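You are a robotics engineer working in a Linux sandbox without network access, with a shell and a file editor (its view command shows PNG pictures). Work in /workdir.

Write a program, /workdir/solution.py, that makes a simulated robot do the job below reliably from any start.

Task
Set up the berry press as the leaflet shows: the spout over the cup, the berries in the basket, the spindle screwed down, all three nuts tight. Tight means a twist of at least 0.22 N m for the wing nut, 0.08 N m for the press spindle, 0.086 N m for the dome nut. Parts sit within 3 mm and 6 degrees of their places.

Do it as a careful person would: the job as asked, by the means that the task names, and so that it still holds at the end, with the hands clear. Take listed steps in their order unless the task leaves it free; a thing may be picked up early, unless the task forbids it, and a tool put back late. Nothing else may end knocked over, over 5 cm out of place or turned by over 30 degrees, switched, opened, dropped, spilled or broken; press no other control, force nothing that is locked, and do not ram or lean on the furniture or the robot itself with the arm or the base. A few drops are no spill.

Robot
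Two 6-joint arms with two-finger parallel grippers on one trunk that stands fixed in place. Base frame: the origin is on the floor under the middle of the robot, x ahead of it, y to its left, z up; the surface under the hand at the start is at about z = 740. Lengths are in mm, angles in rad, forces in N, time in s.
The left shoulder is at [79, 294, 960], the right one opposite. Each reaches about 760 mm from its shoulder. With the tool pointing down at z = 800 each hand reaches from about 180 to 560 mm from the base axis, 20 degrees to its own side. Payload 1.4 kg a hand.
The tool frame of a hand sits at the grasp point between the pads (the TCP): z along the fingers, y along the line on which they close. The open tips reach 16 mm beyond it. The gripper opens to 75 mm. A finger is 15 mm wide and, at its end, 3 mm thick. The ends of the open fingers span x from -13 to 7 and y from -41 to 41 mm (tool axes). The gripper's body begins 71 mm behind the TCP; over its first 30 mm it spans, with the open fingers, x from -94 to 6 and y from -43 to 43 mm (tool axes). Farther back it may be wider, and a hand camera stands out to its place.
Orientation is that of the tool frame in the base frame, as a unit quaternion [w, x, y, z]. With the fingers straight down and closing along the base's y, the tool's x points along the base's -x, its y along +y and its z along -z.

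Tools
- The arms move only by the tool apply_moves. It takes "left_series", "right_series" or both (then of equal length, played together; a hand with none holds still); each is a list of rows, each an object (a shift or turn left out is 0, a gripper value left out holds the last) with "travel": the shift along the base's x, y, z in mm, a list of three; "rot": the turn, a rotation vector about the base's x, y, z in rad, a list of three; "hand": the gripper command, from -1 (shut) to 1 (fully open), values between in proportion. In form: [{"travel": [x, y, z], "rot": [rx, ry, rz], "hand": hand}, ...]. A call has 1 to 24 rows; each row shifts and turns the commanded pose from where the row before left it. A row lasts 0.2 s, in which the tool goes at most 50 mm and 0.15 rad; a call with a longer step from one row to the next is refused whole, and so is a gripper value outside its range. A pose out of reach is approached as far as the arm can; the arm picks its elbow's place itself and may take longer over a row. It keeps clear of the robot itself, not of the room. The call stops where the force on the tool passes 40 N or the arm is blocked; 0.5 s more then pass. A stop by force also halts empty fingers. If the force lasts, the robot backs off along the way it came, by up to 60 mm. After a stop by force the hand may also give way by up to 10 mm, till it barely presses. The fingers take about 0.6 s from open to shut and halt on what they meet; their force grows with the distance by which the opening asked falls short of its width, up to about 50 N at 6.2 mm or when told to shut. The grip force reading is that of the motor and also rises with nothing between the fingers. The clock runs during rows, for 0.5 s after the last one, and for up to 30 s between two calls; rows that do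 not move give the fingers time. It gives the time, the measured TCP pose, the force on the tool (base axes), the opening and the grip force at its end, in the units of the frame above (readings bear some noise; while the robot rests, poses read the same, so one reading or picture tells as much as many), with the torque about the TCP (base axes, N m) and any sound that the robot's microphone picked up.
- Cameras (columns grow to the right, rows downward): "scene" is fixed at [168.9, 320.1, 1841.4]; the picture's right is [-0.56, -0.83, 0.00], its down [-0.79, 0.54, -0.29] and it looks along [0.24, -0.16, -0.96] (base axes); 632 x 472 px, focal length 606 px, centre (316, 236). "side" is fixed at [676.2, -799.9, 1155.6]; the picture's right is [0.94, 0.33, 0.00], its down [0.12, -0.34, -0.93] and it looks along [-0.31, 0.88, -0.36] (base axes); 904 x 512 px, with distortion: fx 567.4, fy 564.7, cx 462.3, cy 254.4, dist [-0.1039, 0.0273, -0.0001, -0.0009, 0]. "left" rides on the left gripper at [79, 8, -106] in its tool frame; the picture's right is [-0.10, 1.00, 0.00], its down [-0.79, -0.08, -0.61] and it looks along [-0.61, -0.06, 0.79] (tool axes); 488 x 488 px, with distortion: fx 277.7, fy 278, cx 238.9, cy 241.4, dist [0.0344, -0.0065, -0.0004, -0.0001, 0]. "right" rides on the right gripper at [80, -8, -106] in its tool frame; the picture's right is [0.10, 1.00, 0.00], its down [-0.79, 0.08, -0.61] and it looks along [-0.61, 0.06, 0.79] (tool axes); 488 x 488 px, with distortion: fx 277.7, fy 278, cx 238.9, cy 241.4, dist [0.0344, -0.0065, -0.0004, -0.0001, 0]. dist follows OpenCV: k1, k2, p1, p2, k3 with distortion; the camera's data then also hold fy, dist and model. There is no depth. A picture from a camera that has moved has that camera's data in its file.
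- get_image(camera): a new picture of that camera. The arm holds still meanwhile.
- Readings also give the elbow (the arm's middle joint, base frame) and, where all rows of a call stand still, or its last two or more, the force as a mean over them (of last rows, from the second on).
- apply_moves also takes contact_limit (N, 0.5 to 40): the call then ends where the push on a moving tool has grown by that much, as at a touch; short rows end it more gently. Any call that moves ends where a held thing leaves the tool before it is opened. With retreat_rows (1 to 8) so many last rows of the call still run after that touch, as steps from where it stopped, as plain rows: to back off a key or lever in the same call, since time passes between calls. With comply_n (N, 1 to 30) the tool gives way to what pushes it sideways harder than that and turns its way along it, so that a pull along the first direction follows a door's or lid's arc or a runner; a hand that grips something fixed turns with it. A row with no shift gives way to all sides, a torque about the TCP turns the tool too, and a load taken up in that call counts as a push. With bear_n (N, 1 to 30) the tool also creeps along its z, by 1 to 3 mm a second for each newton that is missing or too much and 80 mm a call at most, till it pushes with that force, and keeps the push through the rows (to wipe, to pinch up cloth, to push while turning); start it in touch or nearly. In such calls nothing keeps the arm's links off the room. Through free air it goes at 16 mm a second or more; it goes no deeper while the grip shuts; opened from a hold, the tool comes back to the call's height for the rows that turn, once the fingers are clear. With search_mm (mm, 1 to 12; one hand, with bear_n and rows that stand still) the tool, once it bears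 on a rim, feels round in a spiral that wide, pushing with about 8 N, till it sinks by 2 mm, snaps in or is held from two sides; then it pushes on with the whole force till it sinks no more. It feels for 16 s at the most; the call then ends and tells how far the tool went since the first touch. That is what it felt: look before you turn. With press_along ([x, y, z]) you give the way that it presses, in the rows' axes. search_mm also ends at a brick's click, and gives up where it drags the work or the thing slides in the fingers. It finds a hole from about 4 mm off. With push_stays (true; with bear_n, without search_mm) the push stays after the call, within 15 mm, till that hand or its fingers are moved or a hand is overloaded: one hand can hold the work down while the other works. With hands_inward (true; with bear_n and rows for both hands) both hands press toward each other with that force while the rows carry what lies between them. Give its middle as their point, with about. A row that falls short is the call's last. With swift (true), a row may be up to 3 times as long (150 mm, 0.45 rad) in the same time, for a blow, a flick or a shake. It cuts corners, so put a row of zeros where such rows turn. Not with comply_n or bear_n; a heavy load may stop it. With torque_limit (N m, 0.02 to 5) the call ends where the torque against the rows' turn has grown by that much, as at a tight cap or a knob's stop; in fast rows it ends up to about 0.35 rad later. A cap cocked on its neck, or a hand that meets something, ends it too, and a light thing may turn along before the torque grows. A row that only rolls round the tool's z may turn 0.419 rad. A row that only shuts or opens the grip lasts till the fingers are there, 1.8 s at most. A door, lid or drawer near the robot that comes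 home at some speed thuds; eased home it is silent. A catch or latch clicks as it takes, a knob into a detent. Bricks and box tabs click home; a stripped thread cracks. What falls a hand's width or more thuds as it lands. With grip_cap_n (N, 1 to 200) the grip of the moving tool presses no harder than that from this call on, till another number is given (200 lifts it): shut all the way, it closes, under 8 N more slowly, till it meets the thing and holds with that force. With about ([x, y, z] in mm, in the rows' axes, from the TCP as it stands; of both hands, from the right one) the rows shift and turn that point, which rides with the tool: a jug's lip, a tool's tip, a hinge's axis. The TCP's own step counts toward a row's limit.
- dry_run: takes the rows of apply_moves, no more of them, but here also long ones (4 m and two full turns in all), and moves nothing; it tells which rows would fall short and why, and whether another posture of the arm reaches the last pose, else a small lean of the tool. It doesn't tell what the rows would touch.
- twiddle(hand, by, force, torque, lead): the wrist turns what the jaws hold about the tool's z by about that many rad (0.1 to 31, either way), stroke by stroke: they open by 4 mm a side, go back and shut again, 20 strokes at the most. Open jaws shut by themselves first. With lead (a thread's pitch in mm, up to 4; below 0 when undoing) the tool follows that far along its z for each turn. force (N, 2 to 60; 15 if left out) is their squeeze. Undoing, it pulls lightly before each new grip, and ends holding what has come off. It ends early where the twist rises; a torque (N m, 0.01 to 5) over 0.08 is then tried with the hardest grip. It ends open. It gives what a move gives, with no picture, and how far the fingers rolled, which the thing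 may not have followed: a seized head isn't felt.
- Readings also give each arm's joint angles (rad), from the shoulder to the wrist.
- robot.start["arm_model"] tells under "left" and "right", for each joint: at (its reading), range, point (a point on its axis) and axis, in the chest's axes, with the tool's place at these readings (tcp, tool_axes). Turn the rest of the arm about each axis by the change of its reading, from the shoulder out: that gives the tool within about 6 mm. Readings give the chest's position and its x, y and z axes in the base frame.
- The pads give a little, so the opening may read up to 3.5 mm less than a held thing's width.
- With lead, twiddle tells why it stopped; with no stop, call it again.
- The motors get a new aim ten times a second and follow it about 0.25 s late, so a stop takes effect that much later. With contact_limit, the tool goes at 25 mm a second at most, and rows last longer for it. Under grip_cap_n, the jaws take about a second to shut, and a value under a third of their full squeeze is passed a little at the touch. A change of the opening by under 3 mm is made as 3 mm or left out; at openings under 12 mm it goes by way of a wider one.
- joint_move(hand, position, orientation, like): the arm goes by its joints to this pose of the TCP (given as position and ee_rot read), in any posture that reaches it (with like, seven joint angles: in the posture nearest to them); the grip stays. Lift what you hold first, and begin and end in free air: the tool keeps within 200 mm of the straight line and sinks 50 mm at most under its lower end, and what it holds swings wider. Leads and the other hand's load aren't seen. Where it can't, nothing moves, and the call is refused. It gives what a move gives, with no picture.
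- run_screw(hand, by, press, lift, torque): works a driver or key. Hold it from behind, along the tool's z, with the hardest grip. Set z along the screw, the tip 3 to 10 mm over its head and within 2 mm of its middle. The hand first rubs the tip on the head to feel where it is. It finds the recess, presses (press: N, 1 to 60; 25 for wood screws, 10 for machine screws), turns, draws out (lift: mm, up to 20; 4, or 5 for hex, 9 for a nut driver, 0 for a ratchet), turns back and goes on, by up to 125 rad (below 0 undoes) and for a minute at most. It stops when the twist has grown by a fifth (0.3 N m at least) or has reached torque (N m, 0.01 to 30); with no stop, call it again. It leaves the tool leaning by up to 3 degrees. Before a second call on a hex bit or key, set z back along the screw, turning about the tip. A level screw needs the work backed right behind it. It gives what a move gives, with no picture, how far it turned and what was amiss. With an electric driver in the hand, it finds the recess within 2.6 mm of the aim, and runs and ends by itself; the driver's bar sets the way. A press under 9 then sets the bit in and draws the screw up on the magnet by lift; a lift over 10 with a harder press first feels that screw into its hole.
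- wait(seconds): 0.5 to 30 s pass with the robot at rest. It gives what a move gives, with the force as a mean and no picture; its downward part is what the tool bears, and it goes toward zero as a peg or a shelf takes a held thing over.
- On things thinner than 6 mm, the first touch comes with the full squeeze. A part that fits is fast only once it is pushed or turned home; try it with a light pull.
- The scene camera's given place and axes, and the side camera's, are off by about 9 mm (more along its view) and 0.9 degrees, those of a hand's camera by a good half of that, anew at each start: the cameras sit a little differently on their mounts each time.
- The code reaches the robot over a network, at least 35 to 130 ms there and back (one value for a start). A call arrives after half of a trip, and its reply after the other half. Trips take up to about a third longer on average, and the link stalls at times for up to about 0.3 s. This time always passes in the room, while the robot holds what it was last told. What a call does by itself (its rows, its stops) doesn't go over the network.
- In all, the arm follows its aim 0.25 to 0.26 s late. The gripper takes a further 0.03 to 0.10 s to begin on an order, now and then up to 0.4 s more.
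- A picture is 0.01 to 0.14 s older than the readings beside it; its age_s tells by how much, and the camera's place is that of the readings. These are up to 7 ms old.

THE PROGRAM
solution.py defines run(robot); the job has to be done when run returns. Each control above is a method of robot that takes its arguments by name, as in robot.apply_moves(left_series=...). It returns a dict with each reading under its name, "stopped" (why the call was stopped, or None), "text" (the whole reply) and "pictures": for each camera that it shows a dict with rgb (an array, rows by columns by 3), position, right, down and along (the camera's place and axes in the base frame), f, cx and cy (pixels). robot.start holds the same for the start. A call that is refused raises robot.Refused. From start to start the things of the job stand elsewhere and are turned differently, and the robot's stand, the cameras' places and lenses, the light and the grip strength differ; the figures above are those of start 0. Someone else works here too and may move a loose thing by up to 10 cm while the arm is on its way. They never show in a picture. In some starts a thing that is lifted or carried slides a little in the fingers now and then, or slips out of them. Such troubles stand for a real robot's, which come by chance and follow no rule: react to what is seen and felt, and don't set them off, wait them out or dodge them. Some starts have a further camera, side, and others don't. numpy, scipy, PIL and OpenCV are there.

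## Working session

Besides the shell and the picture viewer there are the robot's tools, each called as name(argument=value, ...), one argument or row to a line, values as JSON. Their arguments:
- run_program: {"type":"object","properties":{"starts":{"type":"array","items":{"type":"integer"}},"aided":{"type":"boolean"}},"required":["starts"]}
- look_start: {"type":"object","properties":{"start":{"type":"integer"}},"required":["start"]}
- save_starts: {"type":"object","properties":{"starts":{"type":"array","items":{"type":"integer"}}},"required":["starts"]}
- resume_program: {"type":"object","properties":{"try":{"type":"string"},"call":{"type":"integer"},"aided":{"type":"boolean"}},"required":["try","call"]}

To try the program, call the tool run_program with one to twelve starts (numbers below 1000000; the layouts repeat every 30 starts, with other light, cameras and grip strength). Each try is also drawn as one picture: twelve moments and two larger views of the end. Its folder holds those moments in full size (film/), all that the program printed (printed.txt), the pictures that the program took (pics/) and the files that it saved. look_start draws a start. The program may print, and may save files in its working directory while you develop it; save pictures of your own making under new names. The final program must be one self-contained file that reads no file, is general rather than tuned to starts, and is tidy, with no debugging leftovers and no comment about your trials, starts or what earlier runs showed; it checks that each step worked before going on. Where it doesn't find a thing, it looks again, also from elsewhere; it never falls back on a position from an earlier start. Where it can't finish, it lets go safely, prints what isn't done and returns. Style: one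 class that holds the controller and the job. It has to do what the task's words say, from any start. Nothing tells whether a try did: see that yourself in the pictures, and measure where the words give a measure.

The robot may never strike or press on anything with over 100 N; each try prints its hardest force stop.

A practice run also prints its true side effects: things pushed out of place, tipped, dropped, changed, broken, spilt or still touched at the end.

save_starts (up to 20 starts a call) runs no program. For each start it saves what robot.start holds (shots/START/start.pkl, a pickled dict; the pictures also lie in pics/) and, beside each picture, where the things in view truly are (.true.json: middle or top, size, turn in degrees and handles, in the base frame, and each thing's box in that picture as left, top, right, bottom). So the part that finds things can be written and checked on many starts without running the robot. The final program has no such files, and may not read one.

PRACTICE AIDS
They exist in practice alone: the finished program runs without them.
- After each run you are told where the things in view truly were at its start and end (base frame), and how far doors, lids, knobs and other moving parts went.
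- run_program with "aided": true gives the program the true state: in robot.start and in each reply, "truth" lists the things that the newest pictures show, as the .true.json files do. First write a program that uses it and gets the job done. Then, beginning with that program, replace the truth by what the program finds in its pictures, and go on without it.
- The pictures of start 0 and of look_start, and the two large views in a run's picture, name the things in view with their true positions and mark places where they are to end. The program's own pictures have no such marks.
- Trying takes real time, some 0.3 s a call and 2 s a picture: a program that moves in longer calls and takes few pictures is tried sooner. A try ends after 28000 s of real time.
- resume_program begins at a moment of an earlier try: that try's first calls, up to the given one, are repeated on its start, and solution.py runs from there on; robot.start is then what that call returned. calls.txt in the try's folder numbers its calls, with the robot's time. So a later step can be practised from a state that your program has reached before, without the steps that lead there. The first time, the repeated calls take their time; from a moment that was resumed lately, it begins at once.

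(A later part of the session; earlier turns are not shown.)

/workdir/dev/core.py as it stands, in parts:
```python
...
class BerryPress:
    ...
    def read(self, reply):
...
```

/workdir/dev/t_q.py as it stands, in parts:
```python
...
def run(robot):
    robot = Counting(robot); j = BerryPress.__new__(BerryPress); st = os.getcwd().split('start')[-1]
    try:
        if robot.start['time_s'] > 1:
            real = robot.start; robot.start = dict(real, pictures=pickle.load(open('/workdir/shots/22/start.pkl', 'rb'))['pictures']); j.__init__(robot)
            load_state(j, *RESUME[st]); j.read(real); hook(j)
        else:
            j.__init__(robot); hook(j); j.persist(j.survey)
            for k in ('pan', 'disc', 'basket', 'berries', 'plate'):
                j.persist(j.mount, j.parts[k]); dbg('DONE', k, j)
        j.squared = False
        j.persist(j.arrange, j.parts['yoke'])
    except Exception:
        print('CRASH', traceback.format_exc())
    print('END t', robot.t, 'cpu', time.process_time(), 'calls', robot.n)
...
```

```bash
cd /workdir && python3 - <<'E'
s=open('dev/t_q.py').read()
s=s.replace("real = robot.start; robot.start","globals()['find_table'] = lambda v: (0, 0, 0); real = robot.start; robot.start")
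open('dev/t_q.py','w').write(s)
E
cat src/p9_drag.py; cat src/p8_screw.py; grep -n "Step(" -A0 src/p2_models.py; sed -n 150,246p src/p2_models.py
```

```text
    # ------------------------------------------------------------ moving the frame

    @staticmethod
    def beam_points(spots):
        """The posts and the press axis of a frame at each of these spots, as complex numbers."""
        return (spots[..., :2] @ (1, 1j))[..., None] + np.exp(1j * spots[..., 2:]) * (-POST_X, 0, POST_X)

    def overreach(self, spots):
        """How far a frame at each of these spots stands beyond where the hands can screw on it."""
        distances = np.min([np.abs(self.beam_points(spots) - complex(*arm.base[:2])) for arm in self.arms], 0)
        return (distances - (437, 475, 437)).max(-1)

    def crowding(self, part, spots):
        """How much too near a frame at each of these spots stands to a part, or to the nearer arm's way there."""
        here = complex(*part.spot[:2])
        base = min((complex(*arm.base[:2]) for arm in self.arms), key=lambda base: abs(here - base))
        points = (self.beam_points(spots) - here) * abs(base - here) / (base - here)
        aside = np.abs(points - np.clip(points.real, 0, max(abs(base - here) - 330, 0)))
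        return np.maximum(135 - np.abs(points), 75 - aside).max(-1)

    @staticmethod
    def towed(spot, post, heading, length):
        """The spots of a frame whose post at this x is drawn so far this way: it follows like a trailer."""
        hitch = np.array([post, 15.0])
        bend = wrap(spot[2] + np.arctan2(hitch[1], hitch[0]) - heading)
        yaw = spot[2] - bend + 2 * np.arctan(np.tan(bend / 2) * np.exp(-length / 170))
        x = spot[0] + post * (np.cos(spot[2]) - np.cos(yaw)) + length * np.cos(heading)
        y = spot[1] + post * (np.sin(spot[2]) - np.sin(yaw)) + length * np.sin(heading)
        return np.where(np.abs(bend)[..., None] < 115 * DEG, np.stack([x, y, yaw], -1), np.nan)

    @staticmethod
    def post_hold(arm, point):
        return pinch(np.array([point[0], point[1], TABLE + 108]), arm.bearing(point), 40 * DEG, 9)

    def plan_pulls(self, measure):
        """The cheapest series of pulls that makes a measure of the frame's spot negative, and the parts in its way."""
        loose = [part for part in self.standing([self.frame]) if part.seat is None]
        outlines = [part.footprint(self.pose_of(part)) for part in loose]
        rims, firsts = np.vstack(outlines) @ (1, 1j), np.cumsum([0, *map(len, outlines[:-1])])
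        efforts = np.array([self.take_cost(part) for part in loose])
        prices = np.clip(efforts - 3, 3, 1e3)
        plate, feet = np.array(BASE_PLATE), np.array([80, -80, 40j, -55j])
        headings, lengths = np.meshgrid(np.arange(0, 2 * PI, 12 * DEG), np.arange(0, 261, 20.0), indexing="ij")
        beam, best = [(0.0, self.frame.spot, np.zeros(len(loose), bool), [])], (np.inf,)
        for _ in range(3):
            options = []
            for (cost, spot, cleared, pulls), post in product(beam, (-POST_X, POST_X)):
                spots = self.towed(spot, post, headings, lengths)
                middle, turn = spots[..., :2] @ (1, 1j), np.exp(1j * spots[..., 2])
                gaps = np.minimum.reduceat(outside(plate, planar((rims - middle[..., None]) * turn[..., None].conj())), firsts, -1)
                struck = cleared | np.logical_or.accumulate(gaps < np.minimum(gaps[:, :1] - 2, 8 + lengths[..., None] / 10), 1)
                brink = outside(self.area, planar(middle[..., None] + turn[..., None] * feet)).max(-1)
                rear = (middle[..., None] + turn[..., None] * (plate @ (1, 1j))).real.min(-1) - STAND[0]
                able = (brink < np.maximum(brink[:, :1], -2)) & (rear > np.minimum(rear[:, :1] - 1, 45))
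                able[:, 0] = True
                shortfall = measure(spots)
                costs = cost + 1.5 + lengths / 80 + (struck & ~cleared) @ prices
                for arm in self.arms:
                    way = np.abs(middle + turn * post - complex(*arm.base[:2]))
                    within = np.logical_and.accumulate(able & (way > 260) & (way < 615), 1) & (lengths > 30)
                    hopes = np.where(within, costs + np.maximum(shortfall + 25, 0) / 12, np.inf)
                    for i, k in enumerate(hopes.argmin(1)):
                        pull = Pull(arm, post, headings[i, k], lengths[i, k], spots[i, :k + 1])
                        options.append((hopes[i, k], shortfall[i, k], costs[i, k], spots[i, k], struck[i, k], pulls + [pull]))
            beam = []
            for hope, shortfall, *state in sorted(options, key=lambda option: option[0]):
                if hope > 500 or len(beam) == 25:
                    break
                if self.can_pull(state[3][-1]):
                    beam.append(state)
                    if shortfall < -8 and hope < best[0]:
                        best = hope, state[3], [part for part, hit in zip(loose, state[2]) if hit]
        if len(best) == 1:
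            return [], []
        spot, self.frame.spot = self.frame.spot, best[1][-1].spots[-1]
        blocked = [part for part, effort in zip(loose, efforts) if self.take_cost(part) > max(effort + 1, AWKWARD)]
        self.frame.spot = spot
        return best[1], best[2] + blocked

    def can_pull(self, pull):
        """Whether the hand and the arm have room at both ends of a pull, and for the commands that run ahead of it."""
        for spot in pull.spots[[0, -1]]:
            frame = flat(*spot)
            tool = self.post_hold(pull.arm, apply(frame, (pull.post, 0, 0)))
            seated = [part for part in self.standing() if part.seat is not None]
            extra = [(self.frame, frame)] + [(part, frame @ part.seat) for part in seated]
            balls = np.vstack([moved_balls(tool, hand_balls(40)), pull.arm.chain(pull.arm.solve(tool))[1]])
            if pull.arm.slack(tool) < 0.05 or self.clearance(balls, [self.frame, *seated], extra).min() < 4:
                return False
        return (ROBOT.distance(balls[:, :3] + 70 * rot_z(pull.heading)[:, 0]) > balls[:, 3]).all()

    def draw(self, pull):
        """Takes the frame by a post, eases its weight and draws it along."""
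        arm, way, length = pull.arm, rot_z(pull.heading)[:, 0], min(pull.length, 140)
        self.visit_press(arm, shifted(self.post_hold(arm, apply(self.pose_of(self.frame), (pull.post, 0, 0))), 50 * UP), 44)
        post = apply(self.look_at_press(arm)[1], (pull.post, 0, 0))
        start = self.post_hold(arm, post)
        self.land(arm, start, self.straight(arm, arm.tool(), shifted(start, 14 * UP), 15), 4)
        self.fingers(arm, 0)
        force, done, stopped = 10 * UP, 0.0, None
        while not stopped and 9 < arm.gap < 18 and done < length - 6 and norm(force[:2]) < 24:
            goal = self.post_hold(arm, post + min(done + 15, length + 4) * way)
            stopped = self.lean_on(arm, arm.solve(goal), force)
            miss = offset(goal, arm.tool())[:3] * (1, 1, 0)
            force = force + 0.12 * miss + 0.18 * (miss @ way) * way
            done = offset(self.post_hold(arm, post + done * way), arm.tool())[:3] @ -way + done
            dbg("   draw %.0f" % done, force, miss, self.force(arm))
        for _ in range(2):
            self.lean_on(arm, arm.q, 0)
        self.fingers(arm, 44)
        self.frame.spot = self.towed(self.frame.spot, pull.post, pull.heading, done)
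        self.unsettle(self.frame, 12, 0.15)
        self.squared = False
        self.rise(arm, 50)
        self.look_at_press(arm)
        if done < 15:
            raise Trouble("the frame does not follow")

    def lean_on(self, arm, q, force):
        """Eases the commands over to those that hold the readings q with this force. Returns why it stopped, if it did."""
        return self.send(arm, np.linspace(arm.inverse(arm.command), q + arm.push(q, force), 4)[1:])

    def move_frame(self, measure):
        """Draws the frame till a measure of its spot is negative, if there is a way; what lies in that is set aside."""
        for _ in range(16):
            pulls, in_way = self.plan_pulls(measure) if measure(self.frame.spot) > 0 else ([], [])
            if not pulls:
                return
            dbg("PULLS", self.frame.spot, [(p.arm.name, p.post, round(p.heading / DEG), p.length) for p in pulls], [p.name for p in in_way])
            if in_way:
                rim = self.frame.footprint(pose()) * 1.3 @ (1, 1j)
                self.set_aside(in_way[0], [planar(pull.spots[:, :2] @ [[1], [1j]] + np.exp(1j * pull.spots[:, 2:]) * rim).reshape(-1, 2)
                                           for pull in pulls])
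            else:
                self.draw(pulls[0])
        raise Trouble("the frame does not get where it is needed")

    # ------------------------------------------------------------ screwing

    @staticmethod
    def arc(arm, T, centre, start, end, step=0.14):
        """Readings that turn the pose T about the upright through centre, from one angle to another."""
        angles = np.linspace(start, end, int(abs(end - start) / step) + 2)[1:]
        return [arm.solve(turned(T, centre, angle * UP)) for angle in angles]

    def swing(self, arm, part, T, centre):
        """The longest run of angles, as (low, high), through which the hand at T can turn about centre."""
        angles = np.arange(-120, 121, 5) * DEG + wrap(arm.bearing(centre) - yaw_of(T) - PI)
        tools = np.array([turned(T, centre, a * UP) for a in angles])
        able = np.minimum(arm.slack(tools), arm.slack(shifted(tools, 10 * UP))) > 0.035
        if able.any():
            able[able] = self.room(arm, arm.solve(tools[able]), part.grip.width + 20, [part], False) > 0
        runs = [run for run in np.split(np.arange(len(able)), np.flatnonzero(np.diff(able)) + 1) if able[run[0]]]
        return tuple(angles[max(runs, key=len)[[0, -1]]]) if runs else (0, 0)

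    def room_to_catch(self, arm, yaw):
        """The turn nearest to yaw from which the hand can screw its load on a little."""
        T = self.pose_of(self.frame) @ self.seat_for(arm.load) @ pose(rot_z(yaw), arm.load.step.release * UP)
        low, high = self.swing(arm, arm.load, T @ inv(arm.load_pose), T[:3, 3])
        return yaw + np.clip(0, low + CATCH, high)

    def stays_put(self, arm):
        """Whether the load stays where it is under a light pull."""
        before = arm.q
        self.follow(arm, [before] * 3, force=7 * UP)
        rise, give = arm.tool()[2, 3] - arm.tool(before)[2, 3], (arm.jacobian(before)[2] ** 2 / STIFFNESS).sum()
        dbg("   pull %.1f %.2f" % (rise, rise / give))
        stays = rise < 1.9 * give
        if stays:
            self.follow(arm, [before] * 3)
        return stays

    def catch_thread(self, arm):
        """Turns the load on a little. Returns whether it has taken on its thread."""
        self.follow(arm, self.arc(arm, arm.tool(), self.pose_of(arm.load)[:3, 3], 0, -CATCH, 0.1), force=-2.5 * UP)
        return self.stays_put(arm)

    def screwing_hold(self, part):
        """The arm and the hold that turn a part farthest in a stroke, and the angles of that stroke."""
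        options, T = [], self.pose_of(part)
        for arm, lean in product(self.arms, np.array([15, 10, 20, 5, 26, 33]) * DEG):
            tool = T @ pinch(THREADS[part.kind].grip * UP, 0, lean, 3)
            low, high = self.swing(arm, part, tool, T[:3, 3])
            options.append((min(high - low, 205 * DEG) - abs(lean - 15 * DEG), arm, tool, low, high))
        return max(options, key=lambda option: option[0])[1:]

    def regrip(self, arm, part, tool):
        """Grips a part on its thread with the tool at this pose, or above or below it where the opening shows a miss.

        Returns how much higher the grip is.
        """
        height = 0
        for _ in range(4):
            self.land(arm, shifted(tool, height * UP), tolerance=2.5)
            self.fingers(arm, 0)
            dbg("   regrip", arm.gap, height, self.robot.t)
            if part.grip.fits(arm.gap):
                return height
            height += 2.5 * np.sign(arm.gap - part.grip.width)
            self.fingers(arm, THREADS[part.kind].open)
        raise Trouble("the fingers missed the " + part.name)

    def stroke(self, arm, thread, hold, centre, start, end, push):
        """Turns the gripped part from one angle toward another. Returns the angle reached, and whether it's tight.

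        The twist that the robot reads holds its joints' friction too, so it has to be well above the one asked for.
        """
        angle, firm = start, 0
        while angle > end + 0.03:
            path = self.arc(arm, hold, centre, angle, end, 0.2)
            stopped = self.send(arm, self.commands(arm, path, -push * UP), torque_limit=0.07 + 0.5 * thread.tight, swift=True)
            angle = angle + wrap(yaw_of(arm.tool()) - yaw_of(hold) - angle + PI / 2) - PI / 2 if stopped else end
            dbg("   stroke %.0f %.0f" % (angle / DEG, end / DEG), self.twist(arm), stopped and stopped[:70], arm.tool()[2, 3] - hold[2, 3])
            if not stopped and self.twist(arm) < 0.17:
                break
            for step in range(16):
                self.follow(arm, self.arc(arm, hold, centre, angle, angle - 0.05, 0.03), force=-push * UP)
                angle -= 0.05
                dbg("      step", self.twist(arm))
                firm += self.twist(arm) > 1.3 * thread.tight + 0.13
                if firm > 3 or self.twist(arm) > thread.tight + 0.4:
                    return angle, True
                if not firm and (angle < end - 0.1 or step > 1 and self.twist(arm) < 0.13):
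                    break
        return angle, False

    def screw_down(self, part):
        """Turns a part that has taken on its thread, stroke by stroke, till it is tight on its seat."""
        thread, seat = THREADS[part.kind], self.seat_for(part)
        arm, hold, low, high = self.screwing_hold(part)
        dbg("SCREW", part.name, arm.name, "lean %.0f" % (lean_of(hold) / DEG - 180), low / DEG, high / DEG)
        if part.kind == "wing":
            low = (low + high - PI) / 2
        first = part.seat
        grasp = inv(self.pose_of(part)) @ hold
        yaw, angle = 0.0, None
        for stroke in range(int((first[2, 3] - seat[2, 3] + 5) / thread.pitch * 2 * PI / np.clip(high - low, 1, PI)) + 4):
            start = min(low + 0.15 + (yaw - low - 0.15) % PI, high) if part.kind == "wing" else high
            if angle is None:
                T = self.pose_of(self.frame) @ pose(first[:3, :3], part.seat[:3, 3])
                self.visit_press(arm, shifted(turned(T @ grasp, T[:3, 3], start * UP), 25 * UP), thread.open)
                frame = self.look_at_press(arm)[1]
            T = frame @ pose(first[:3, :3], part.seat[:3, 3])
            hold, centre = T @ grasp, T[:3, 3]
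            if angle is not None:
                self.follow(arm, self.arc(arm, shifted(hold, 4 * UP), centre, angle, start, 0.35), swift=True)
            error = self.regrip(arm, part, turned(hold, centre, start * UP)) * UP
            frame, hold = shifted(frame, error), shifted(hold, error)
            angle, tight = self.stroke(arm, thread, hold, centre, start, low, 2 * (stroke < 2))
            yaw = angle
            z = max(part.seat[2, 3] - (start - angle) / (2 * PI) * thread.pitch, seat[2, 3])
            part.seat = pose(first[:3, :3] @ rot_z(yaw), (*seat[:2, 3], z))
            self.fingers(arm, thread.open)
            if arm.calls > 8:
                self.resync(arm)
            if tight:
                self.rise(arm, 35)
                dbg("   count", z - seat[2, 3])
                if min(z - seat[2, 3], self.inspect(part, arm)[2]) < 2:
                    part.seat = pose(first[:3, :3] @ rot_z(yaw), seat[:3, 3])
                    return
                angle = None
        self.rise(arm, 35)
        part.caught = self.inspect(part, arm)[2] < part.step.release - 2
        raise Trouble("the %s does not get tight" % part.name)
166:    "cup": Step(None, (0, RING_Y, 12), 3.5, 0, 1.5),
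167:    "pan": Step(None, (0, 0, PLATTER), 6.3, 0, 1.5),
168:    "disc": Step("pan", (0, 0, 4), 6.8, 0, 1.5),
169:    "basket": Step("disc", (0, 0, 0), 9.2, 0, 1.5),
170:    "berries": Step("basket", (0, 0, 9.2), 58, 40, 5),
171:    "plate": Step("basket", (0, 0, 50.5), 16.5, 0, 1.5),
172:    "yoke": Step(None, (0, 0, SHOULDER), POST_TOP - SHOULDER, 0, 1.5),
173:    "wing 1": Step(None, (-POST_X, 0, SHOULDER + 15.5), 12.4, 7.8, 1.5),
174:    "wing 2": Step(None, (POST_X, 0, SHOULDER + 15.5), 12.4, 7.8, 1.5),
175:    "spindle": Step(None, (0, 0, SHOULDER - 12), 32.2, 24.3, 1.5),
176:    "handle": Step("spindle", (0, 0, 56.1), 17.9, 0, 1.5),
177:    "dome": Step("spindle", (0, 0, 66.9), 7.1, 7.1, 1.5),
# the grip that stands them up again, and grips that only serve to turn them or bring them nearer.
STEEP = dict(tilts=(-34, -20, 0, 20, 35, 44, 49, 53))
FALLEN = {
    "cup": (85, Grip([(-2, 0, 22)], [0, 180], 12, 45, 20, 25, False, **STEEP)),
    "basket": (90, Grip([(-10, 0, 30)], [0, 180], 12, 60, 15, grounded=False, **STEEP),
               Grip([(-29, y, 31) for y in (-28.5, 28.5)], range(-36, 37, 12), 6, 2.9, 26, **FAR),
               Grip([(0, 0, 57)], [-90, 90], 8, 67, 8, **FAR)),
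    "yoke": (90, Grip([(-17, 0, 12)], [0], 12, 24, 14, tilts=(49, 53)), Grip([(2.4, y, 14) for y in (-30, 30)], [-90, 90], 14, 15.5)),
    "wing": (125, Grip([(-5, 0, 4)], [0, 180], 4, 41, **STEEP)),
    "dome": (93, Grip([(0, 0, 9.5)], [0, 180], 9.5, 19, **STEEP)),
}

# The leaflet's steps: the part that each one sits on and its place from there, the heights above
# that place at which it enters and at which it is let go, and how far it may lie aside.
Step = namedtuple("Step", "on place entry release play")
STEPS = {
    "cup": Step(None, (0, RING_Y, 12), 3.5, 0, 1.5),
    "pan": Step(None, (0, 0, PLATTER), 6.3, 0, 1.5),
    "disc": Step("pan", (0, 0, 4), 6.8, 0, 1.5),
    "basket": Step("disc", (0, 0, 0), 9.2, 0, 1.5),
    "berries": Step("basket", (0, 0, 9.2), 58, 40, 5),
    "plate": Step("basket", (0, 0, 50.5), 16.5, 0, 1.5),
    "yoke": Step(None, (0, 0, SHOULDER), POST_TOP - SHOULDER, 0, 1.5),
    "wing 1": Step(None, (-POST_X, 0, SHOULDER + 15.5), 12.4, 7.8, 1.5),
    "wing 2": Step(None, (POST_X, 0, SHOULDER + 15.5), 12.4, 7.8, 1.5),
    "spindle": Step(None, (0, 0, SHOULDER - 12), 32.2, 24.3, 1.5),
    "handle": Step("spindle", (0, 0, 56.1), 17.9, 0, 1.5),
    "dome": Step("spindle", (0, 0, 66.9), 7.1, 7.1, 1.5),
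}

# The lumpy outline of the berry parcel makes it seem this much farther from a hand's camera than it is.
BULGE = 2.0

# A thread's pitch, the twist that makes it tight, the height on the part at which the fingers
# turn it, and the opening at which they go round it.
Thread = namedtuple("Thread", "pitch tight grip open")
THREADS = {"wing": Thread(1.25, 0.22, 7, 50), "spindle": Thread(6.0, 0.08, 48, 40), "dome": Thread(1.25, 0.086, 6, 33)}

# The spindle lies on its side from the start.
SPINDLE_REST = pose(rot_y(81.6 * DEG), (-37, 0, 6.5))


class Part:
    """A thing on the table. It lies at spot (x, y, yaw), sits at seat in the frame, or is in a hand."""

    def __init__(self, name, slot):
        self.name, self.kind, self.slot = name, name.split()[0], slot
        self.solids, self.tint = SOLIDS[self.kind], np.array(TINTS[self.kind])
        self.step, self.enough = STEPS.get(name), {"frame": 0.42, "cup": 0.42, "berries": 0.27, "spindle": 0.25}.get(name, 0.33)
        self.spot = self.seat = self.origin = None
        self.trust, self.caught, self.fell = 0.0, False, False
        self.points = np.vstack([solid.edges(eye)[:, :3] for solid in self.solids for eye in 900 * np.eye(3)])
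        self.cloud = self.points[::len(self.points) // 90 + 1]
        self.size, self.centre = norm(self.points, axis=1).max(), self.points.mean(0)
        self.lie(0)

    def tipped(self, tilt):
        """The pose in which the part touches the table at this tilt, with its middle over the origin."""
        R = rot_z(-PI / 2) @ rot_x(tilt * DEG)
        return pose(R, (*-R[:2, 2] * self.points[:, 2].max() / 2, -(self.points @ R[2]).min()))

    def lie(self, tilt):
        """Sets the tilt at which the part lies on the table, and the grips that go with that. Returns the part."""
        self.turns, self.weight, *self.grips = HANDLING.get(self.kind, (24 if self.kind == "holder" else 1, 0))
        self.tilt, self.rest, self.yaws = tilt, pose(), self.turns
        self.alike = np.array([pose(rot_z(2 * PI * k / self.turns)) for k in range(1 if tilt else self.turns)])
        if tilt:
            self.rest, self.yaws, self.grips = self.tipped(tilt), 2 if self.kind == "basket" else 1, FALLEN[self.kind][1:]
        elif self.kind == "spindle":
            self.rest, self.yaws = SPINDLE_REST, 1
        self.grip = self.grips[0] if self.grips else None
        self.top = apply(self.rest, self.points)[:, 2].max()
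        self.radius = norm(apply(self.rest, self.points)[:, :2], axis=1).max()
        for grip in self.grips:
            grip.grasps = self.alike[:None if grip is self.grip else self.yaws] @ (inv(self.rest) @ grip.pinches)[:, None]
            grip.strains = (self.weight * np.cross(grip.pinches[:, :3, 3], grip.pinches[:, :3, 1])[:, 2] / 170) ** 2 + grip.risk
        return self

    def guises(self):
        """Copies of the part in each way in which it may lie after a fall."""
        return [copy(self).lie(tilt) for tilt in (0, *FALLEN.get(self.kind, ())[:1])]

    def footprint(self, T):
        """Evenly spaced points round the outline that the part has from above at the pose T."""
        corners = cv2.convexHull(apply(T, self.points)[:, :2].astype(np.float32))[:, 0] @ (1, 1j)
        corners = np.append(corners, corners[0])
        marks = np.append(0, np.cumsum(np.abs(np.diff(corners))))
        return planar(np.interp(np.linspace(0, marks[-1], int(marks[-1] / 25) + 9)[1:], marks, corners))

    def spot_at(self, T):
        """The spot of the part at the pose T, turned as little from its known spot as its symmetry allows."""
        T, known = T @ inv(self.rest), 0 if self.spot is None else self.spot[2]
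        return np.array([*T[:2, 3], known + wrap(yaw_of(T) - known, 2 * PI / self.yaws) * (self.yaws < 24)])

    def lift(self, grip):
        """How far above its hold the hand hovers on the table."""
        return max(45.0, self.top - grip.height + 35)
```

resume_program(
  try="057_start182",
  call=146,
  aided=true,
)

```text
start 182: the program ran to its end; ended at 366 s after 18 calls; force stops 0; side effects: none; picture: runs/077_start182/film.png
truly, at the start (base frame, mm): berry press frame middle [371.0, 111.0, 830.0], turned -101.0 degrees; enamel juice cup middle [205.0, 83.0, 757.0], turned -124.0 degrees; spouted juice pan middle [459.0, 321.0, 750.0], turned -63.0 degrees; grooved drain disc middle [383.0, 641.0, 745.0], turned -137.0 degrees; perforated press basket middle [435.0, 497.0, 774.0], turned 37.0 degrees; muslin berry parcel middle [291.0, 440.0, 761.0], turned -57.0 degrees; pressing plate middle [260.0, -339.0, 756.0], turned -51.0 degrees; press yoke middle [563.0, -130.0, 750.0], turned 172.0 degrees; cross handle middle [387.0, -325.0, 745.0], turned 87.0 degrees; wing nut middle [353.0, -132.0, 750.0], turned -68.0 degrees; wing nut middle [255.0, -107.0, 750.0], turned 120.0 degrees; press spindle middle [304.0, -206.0, 751.0], turned -58.0 degrees; dome nut middle [539.0, 5.0, 750.0], turned 69.0 degrees; spindle holder middle [395.0, -60.0, 753.0], turned -90.0 degrees; leaflet middle [675.0, 249.0, 873.0], turned -91.0 degrees
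truly, at the end (base frame, mm): berry press frame middle [371.0, 111.0, 830.0], turned -101.0 degrees; enamel juice cup middle [313.0, 123.0, 769.0], turned 31.0 degrees; spouted juice pan middle [388.0, 107.0, 802.0], turned -100.0 degrees; grooved drain disc middle [403.0, 104.0, 801.0], turned 108.0 degrees; perforated press basket middle [403.0, 104.0, 830.0], turned -2.0 degrees; muslin berry parcel middle [402.0, 107.0, 827.0], turned -144.0 degrees; pressing plate middle [403.0, 104.0, 864.0], turned -77.0 degrees; press yoke middle [563.0, -130.0, 750.0], turned 172.0 degrees; cross handle middle [387.0, -325.0, 745.0], turned 87.0 degrees; wing nut middle [353.0, -132.0, 750.0], turned -68.0 degrees; wing nut middle [255.0, -107.0, 750.0], turned 120.0 degrees; press spindle middle [304.0, -206.0, 751.0], turned -58.0 degrees; dome nut middle [539.0, 5.0, 750.0], turned 69.0 degrees; spindle holder middle [395.0, -60.0, 753.0], turned -90.0 degrees; leaflet middle [675.0, 249.0, 873.0], turned -91.0 degrees
```

```bash
cd /workdir && cat runs/077_start182/out.txt
```

```text
CHECKPOINT square call 146 t 0
SQUARE [(np.float64(4.8), 'left'), (np.float64(1.8), 'left'), (np.float64(1.5), 'left'), (np.float64(1.7), 'left'), (np.float64(2.2), 'left'), (np.float64(2.7), 'left'), (np.float64(3.2), 'left'), (np.float64(3.6), 'left'), (np.float64(3.8), 'right'), (np.float64(3.4), 'right'), (np.float64(1.9), 'right'), (np.float64(2.3), 'right'), (np.float64(2.8), 'right'), (np.float64(3.3), 'right'), (np.float64(3.7), 'right')]
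   vantage 453 453 [0. 0. 0.]
   see 0151 frame share 0.66 chi 1.0 [-0.13 -0.89  0.04 -0.05 -0.13 -0.03] 
   see 0152 frame share 0.65 chi 1.3 [ 0.3  -1.06  0.67 -0.06 -0.18 -0.01] 
   see 0152 basket share 0.64 chi 0.0 [ 0.27 -0.6   0.    0.04  0.04  0.  ] 
TRUE hover seen [-0.6 -0.9] left pan [-0.4 -0.6] disc [-0.9 -1.1] basket [-0.9 -1.1] plate [-0.9 -1.1] berries [-3.3  1. ] z [830.0, 864.0]
   way [0.93 0.44 0.  ]
   land [-0.44 -0.49 -0.45]
   gripped 58.7 [0.64 0.59 0.65 0.02 0.21 0.22]
TRUE gripped left pan [-0.4 -0.6] disc [-0.9 -1.1] basket [-0.9 -1.1] plate [-0.9 -1.1] berries [-3.3  1. ] z [830.0, 864.0]
   creep [0.93 0.44 0.  ] [0. 0. 0.]
   creep [ 0.33 -0.46  0.  ] [0.36 0.17 0.  ]
TRUE crept left pan [-0.4 -0.6] disc [-0.9 -1.1] basket [-0.9 -1.1] plate [-0.9 -1.1] berries [-3.3  1. ] z [830.0, 864.0]
   see 0162 frame share 0.66 chi 0.7 [ 0.81  0.36  0.37 -0.05 -0.1   0.14] 
   see 0162 basket share 0.67 chi 0.0 [-0.76  0.05  0.06 -0.    0.01 -0.  ] 
TRUE hover seen [-0.7 -0.3] left pan [-0.4 -0.6] disc [-0.9 -1.1] basket [-0.9 -1.1] plate [-0.9 -1.1] berries [-3.3  1. ] z [830.0, 864.0]
   way [ 0.76 -0.05  0.  ]
TRUE END left pan [-0.4 -0.6] disc [-0.9 -1.1] basket [-0.9 -1.1] plate [-0.9 -1.1] berries [-3.3  1. ] z [830.0, 864.0]
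END t 365.1 cpu 4.960994208 calls 164
```

resume_program(
  try="057_start187",
  call=148,
  aided=true,
)

```text
start 187: the program ran to its end; ended at 400 s after 25 calls; force stops 0; side effects: none; picture: runs/078_start187/film.png
truly, at the start (base frame, mm): berry press frame middle [472.0, 69.0, 830.0], turned 31.0 degrees; enamel juice cup middle [309.0, 309.0, 757.0], turned 147.0 degrees; spouted juice pan middle [433.0, 310.0, 750.0], turned 11.0 degrees; grooved drain disc middle [367.0, 475.0, 745.0], turned 99.0 degrees; perforated press basket middle [507.0, 547.0, 774.0], turned -111.0 degrees; muslin berry parcel middle [451.0, 437.0, 761.0], turned -104.0 degrees; pressing plate middle [346.0, -134.0, 756.0], turned -158.0 degrees; press yoke middle [666.0, -239.0, 750.0], turned 175.0 degrees; cross handle middle [435.0, -438.0, 745.0], turned 77.0 degrees; wing nut middle [296.0, 103.0, 750.0], turned 156.0 degrees; wing nut middle [336.0, -295.0, 750.0], turned 86.0 degrees; press spindle middle [715.0, -57.0, 751.0], turned 52.0 degrees; dome nut middle [238.0, -348.0, 750.0], turned -20.0 degrees; spindle holder middle [445.0, -110.0, 753.0], turned -90.0 degrees; leaflet middle [724.0, 301.0, 873.0], turned -89.0 degrees
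truly, at the end (base frame, mm): berry press frame middle [448.0, 110.0, 830.0], turned 58.0 degrees; enamel juice cup middle [497.0, 77.0, 769.0], turned 71.0 degrees; spouted juice pan middle [433.0, 120.0, 802.0], turned 60.0 degrees; grooved drain disc middle [419.0, 128.0, 801.0], turned 54.0 degrees; perforated press basket middle [420.0, 128.0, 830.0], turned -100.0 degrees; muslin berry parcel middle [419.0, 128.0, 827.0], turned -121.0 degrees; pressing plate middle [419.0, 128.0, 864.0], turned -100.0 degrees; press yoke middle [666.0, -239.0, 750.0], turned 175.0 degrees; cross handle middle [435.0, -438.0, 745.0], turned 77.0 degrees; wing nut middle [296.0, 103.0, 750.0], turned 156.0 degrees; wing nut middle [336.0, -295.0, 750.0], turned 86.0 degrees; press spindle middle [715.0, -57.0, 751.0], turned 52.0 degrees; dome nut middle [238.0, -348.0, 750.0], turned -20.0 degrees; spindle holder middle [445.0, -110.0, 753.0], turned -90.0 degrees; leaflet middle [724.0, 301.0, 873.0], turned -89.0 degrees
```

```bash
cd /workdir && grep -v "^   see\|^   draw" runs/078_start187/out.txt | cut -c1-220
```

```text
PULLS [450.66  95.74   0.55] [('left', 80.0, 144, np.float64(80.0))] []
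   vantage 178 178 [0. 0. 0.]
   land [1.42 1.02 1.62]
CHECKPOINT square call 167 t 394.4
SQUARE [(np.float64(1.7), 'left'), (np.float64(1.5), 'left'), (np.float64(1.7), 'left'), (np.float64(2.2), 'left'), (np.float64(2.7), 'left'), (np.float64(3.3), 'left'), (np.float64(3.7), 'left'), (np.float64(2.5), 'righ
   vantage 480 480 [0. 0. 0.]
TRUE hover seen [0.6 0.4] left pan [-0. -0.] disc [-0.1 -0.1] basket [0.8 0.3] plate [-0.1 -0.1] berries [-0.1 -0.1] z [830.0, 864.0]
   way [-0.69 -0.1   0.  ]
TRUE END left pan [-0. -0.] disc [-0.1 -0.1] basket [0.8 0.3] plate [-0.1 -0.1] berries [-0.1 -0.1] z [830.0, 864.0]
END t 399.7 cpu 8.609628218 calls 173
```

```bash
cd /workdir && for d in runs/057_start*; do echo -n "$d: "; awk '/CHECKPOINT plate_done/{f=1} /CHECKPOINT yoke_done/{f=0} f&&/PULLS/{n++} END{print n+0}' $d/out.txt; done; cat tmp/t120.py | head -40
```

```text
runs/057_start179: 0
runs/057_start180: 1
runs/057_start181: 0
runs/057_start182: 0
runs/057_start183: 0
runs/057_start184: 3
runs/057_start185: 1
runs/057_start186: 2
runs/057_start187: 1
runs/057_start188: 1
runs/057_start189: 2
runs/057_start190: 0
import numpy as np
N=(np.nan,np.nan)
# frame(x,y,yaw) cup pan(x,y,yaw) disc basket berries plate yoke(x,y,yaw) handle w1 w2 spindle dome
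D={203:((423,226,130),(470,262),(409,213,128),(397,204),(397,204),(398,206),(397,205),(398,204,129),(398,204),(448,142),(346,266),(398,204)),
204:((457,274,106),(515,289),(440,269,106),(425,264),(425,263),N,(425,263),(424,266,106),(424,266),(403,342),(447,188),(424,266)),
205:((437,236,112),(492,257),(420,229,112),(405,223),(404,222),(405,224),(404,222),(406,223,-67),(406,222),(436,149),(376,297),(406,223)),
206:((495,287,104),(553,300),(478,282,104),(463,277),(463,277),(464,276),(463,277),(461,279,104),(461,279),(443,356),(481,201),(461,279)),
207:((387,76,8),(394,18),(385,94,9),(382,109),(382,109),(383,109),(381,108),(383,110,8),(383,110),(303,99),(462,121),(383,110)),
208:((363,17,-99),(303,27),(380,14,-98),(396,11),(395,11),(396,11),(394,12),(397,13,-99),(396,13),(384,-67),(408,91),(397,13)),
209:((419,175,-107),(361,193),(435,170,-106),(450,165),(450,165),(449,167),(450,166),(451,166,73),(451,166),(474,242),(428,89),(451,166)),
210:((386,203,-45),(346,161),(399,215,-46),(411,226),(412,226),(413,225),(411,226),(411,227,135),(411,227),(353,284),(467,171),(411,227)),
211:((388,328,-34),(354,278),(397,343,-36),N,(405,356),(404,355),(405,356),(409,356,-34),(408,356),(473,311),(341,401),(409,356)),
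212:((371,111,-101),(314,122),(388,107,-99),(403,105),(403,104),(404,107),(403,104),(405,105,-101),(404,104),(420,183),(389,26),(405,105)),
213:((349,38,-3),(344,-19),(348,56,-4),N,(349,71),(348,72),(348,71),(351,72,176),(351,72),(271,77),(430,68),(351,72)),
214:((367,230,-48),(325,190),(382,241,-46),(393,252),(394,252),(391,252),(394,251),(392,253,-47),(392,253),(338,312),(446,194),(392,253))}
R=lambda a:np.array([[np.cos(np.radians(a)),-np.sin(np.radians(a))],[np.sin(np.radians(a)),np.cos(np.radians(a))]])
n=np.linalg.norm
for s,(f,cup,pan,disc,bas,ber,pl,yo,ha,w1,w2,sp) in D.items():
    ax=np.array(f[:2])+R(f[2])@(0,34); pa=np.array(pan[:2])+R(pan[2])@(0,16)
    print(s,'vs frame: cup %.1f pan %.1f (%+d deg) disc %.1f basket %.1f plate %.1f berries %.1f yoke %.1f handle %.1f'%(n(cup-ax-R(f[2])@(0,-92.8)),n(pa-ax),pan[2]-f[2],n(disc-ax),n(bas-ax),n(pl-ax),n(ber-ax),n(yo[:2]-ax),n(ha-ax)),
      '| vs parent: disc %.1f basket %.1f plate %.1f berries %.1f'%(n(disc-pa),n(bas-pa),n(np.subtract(pl,bas)),n(np.subtract(ber,bas))), '| plate vs spindle %.1f'%n(np.subtract(pl,sp)))
```

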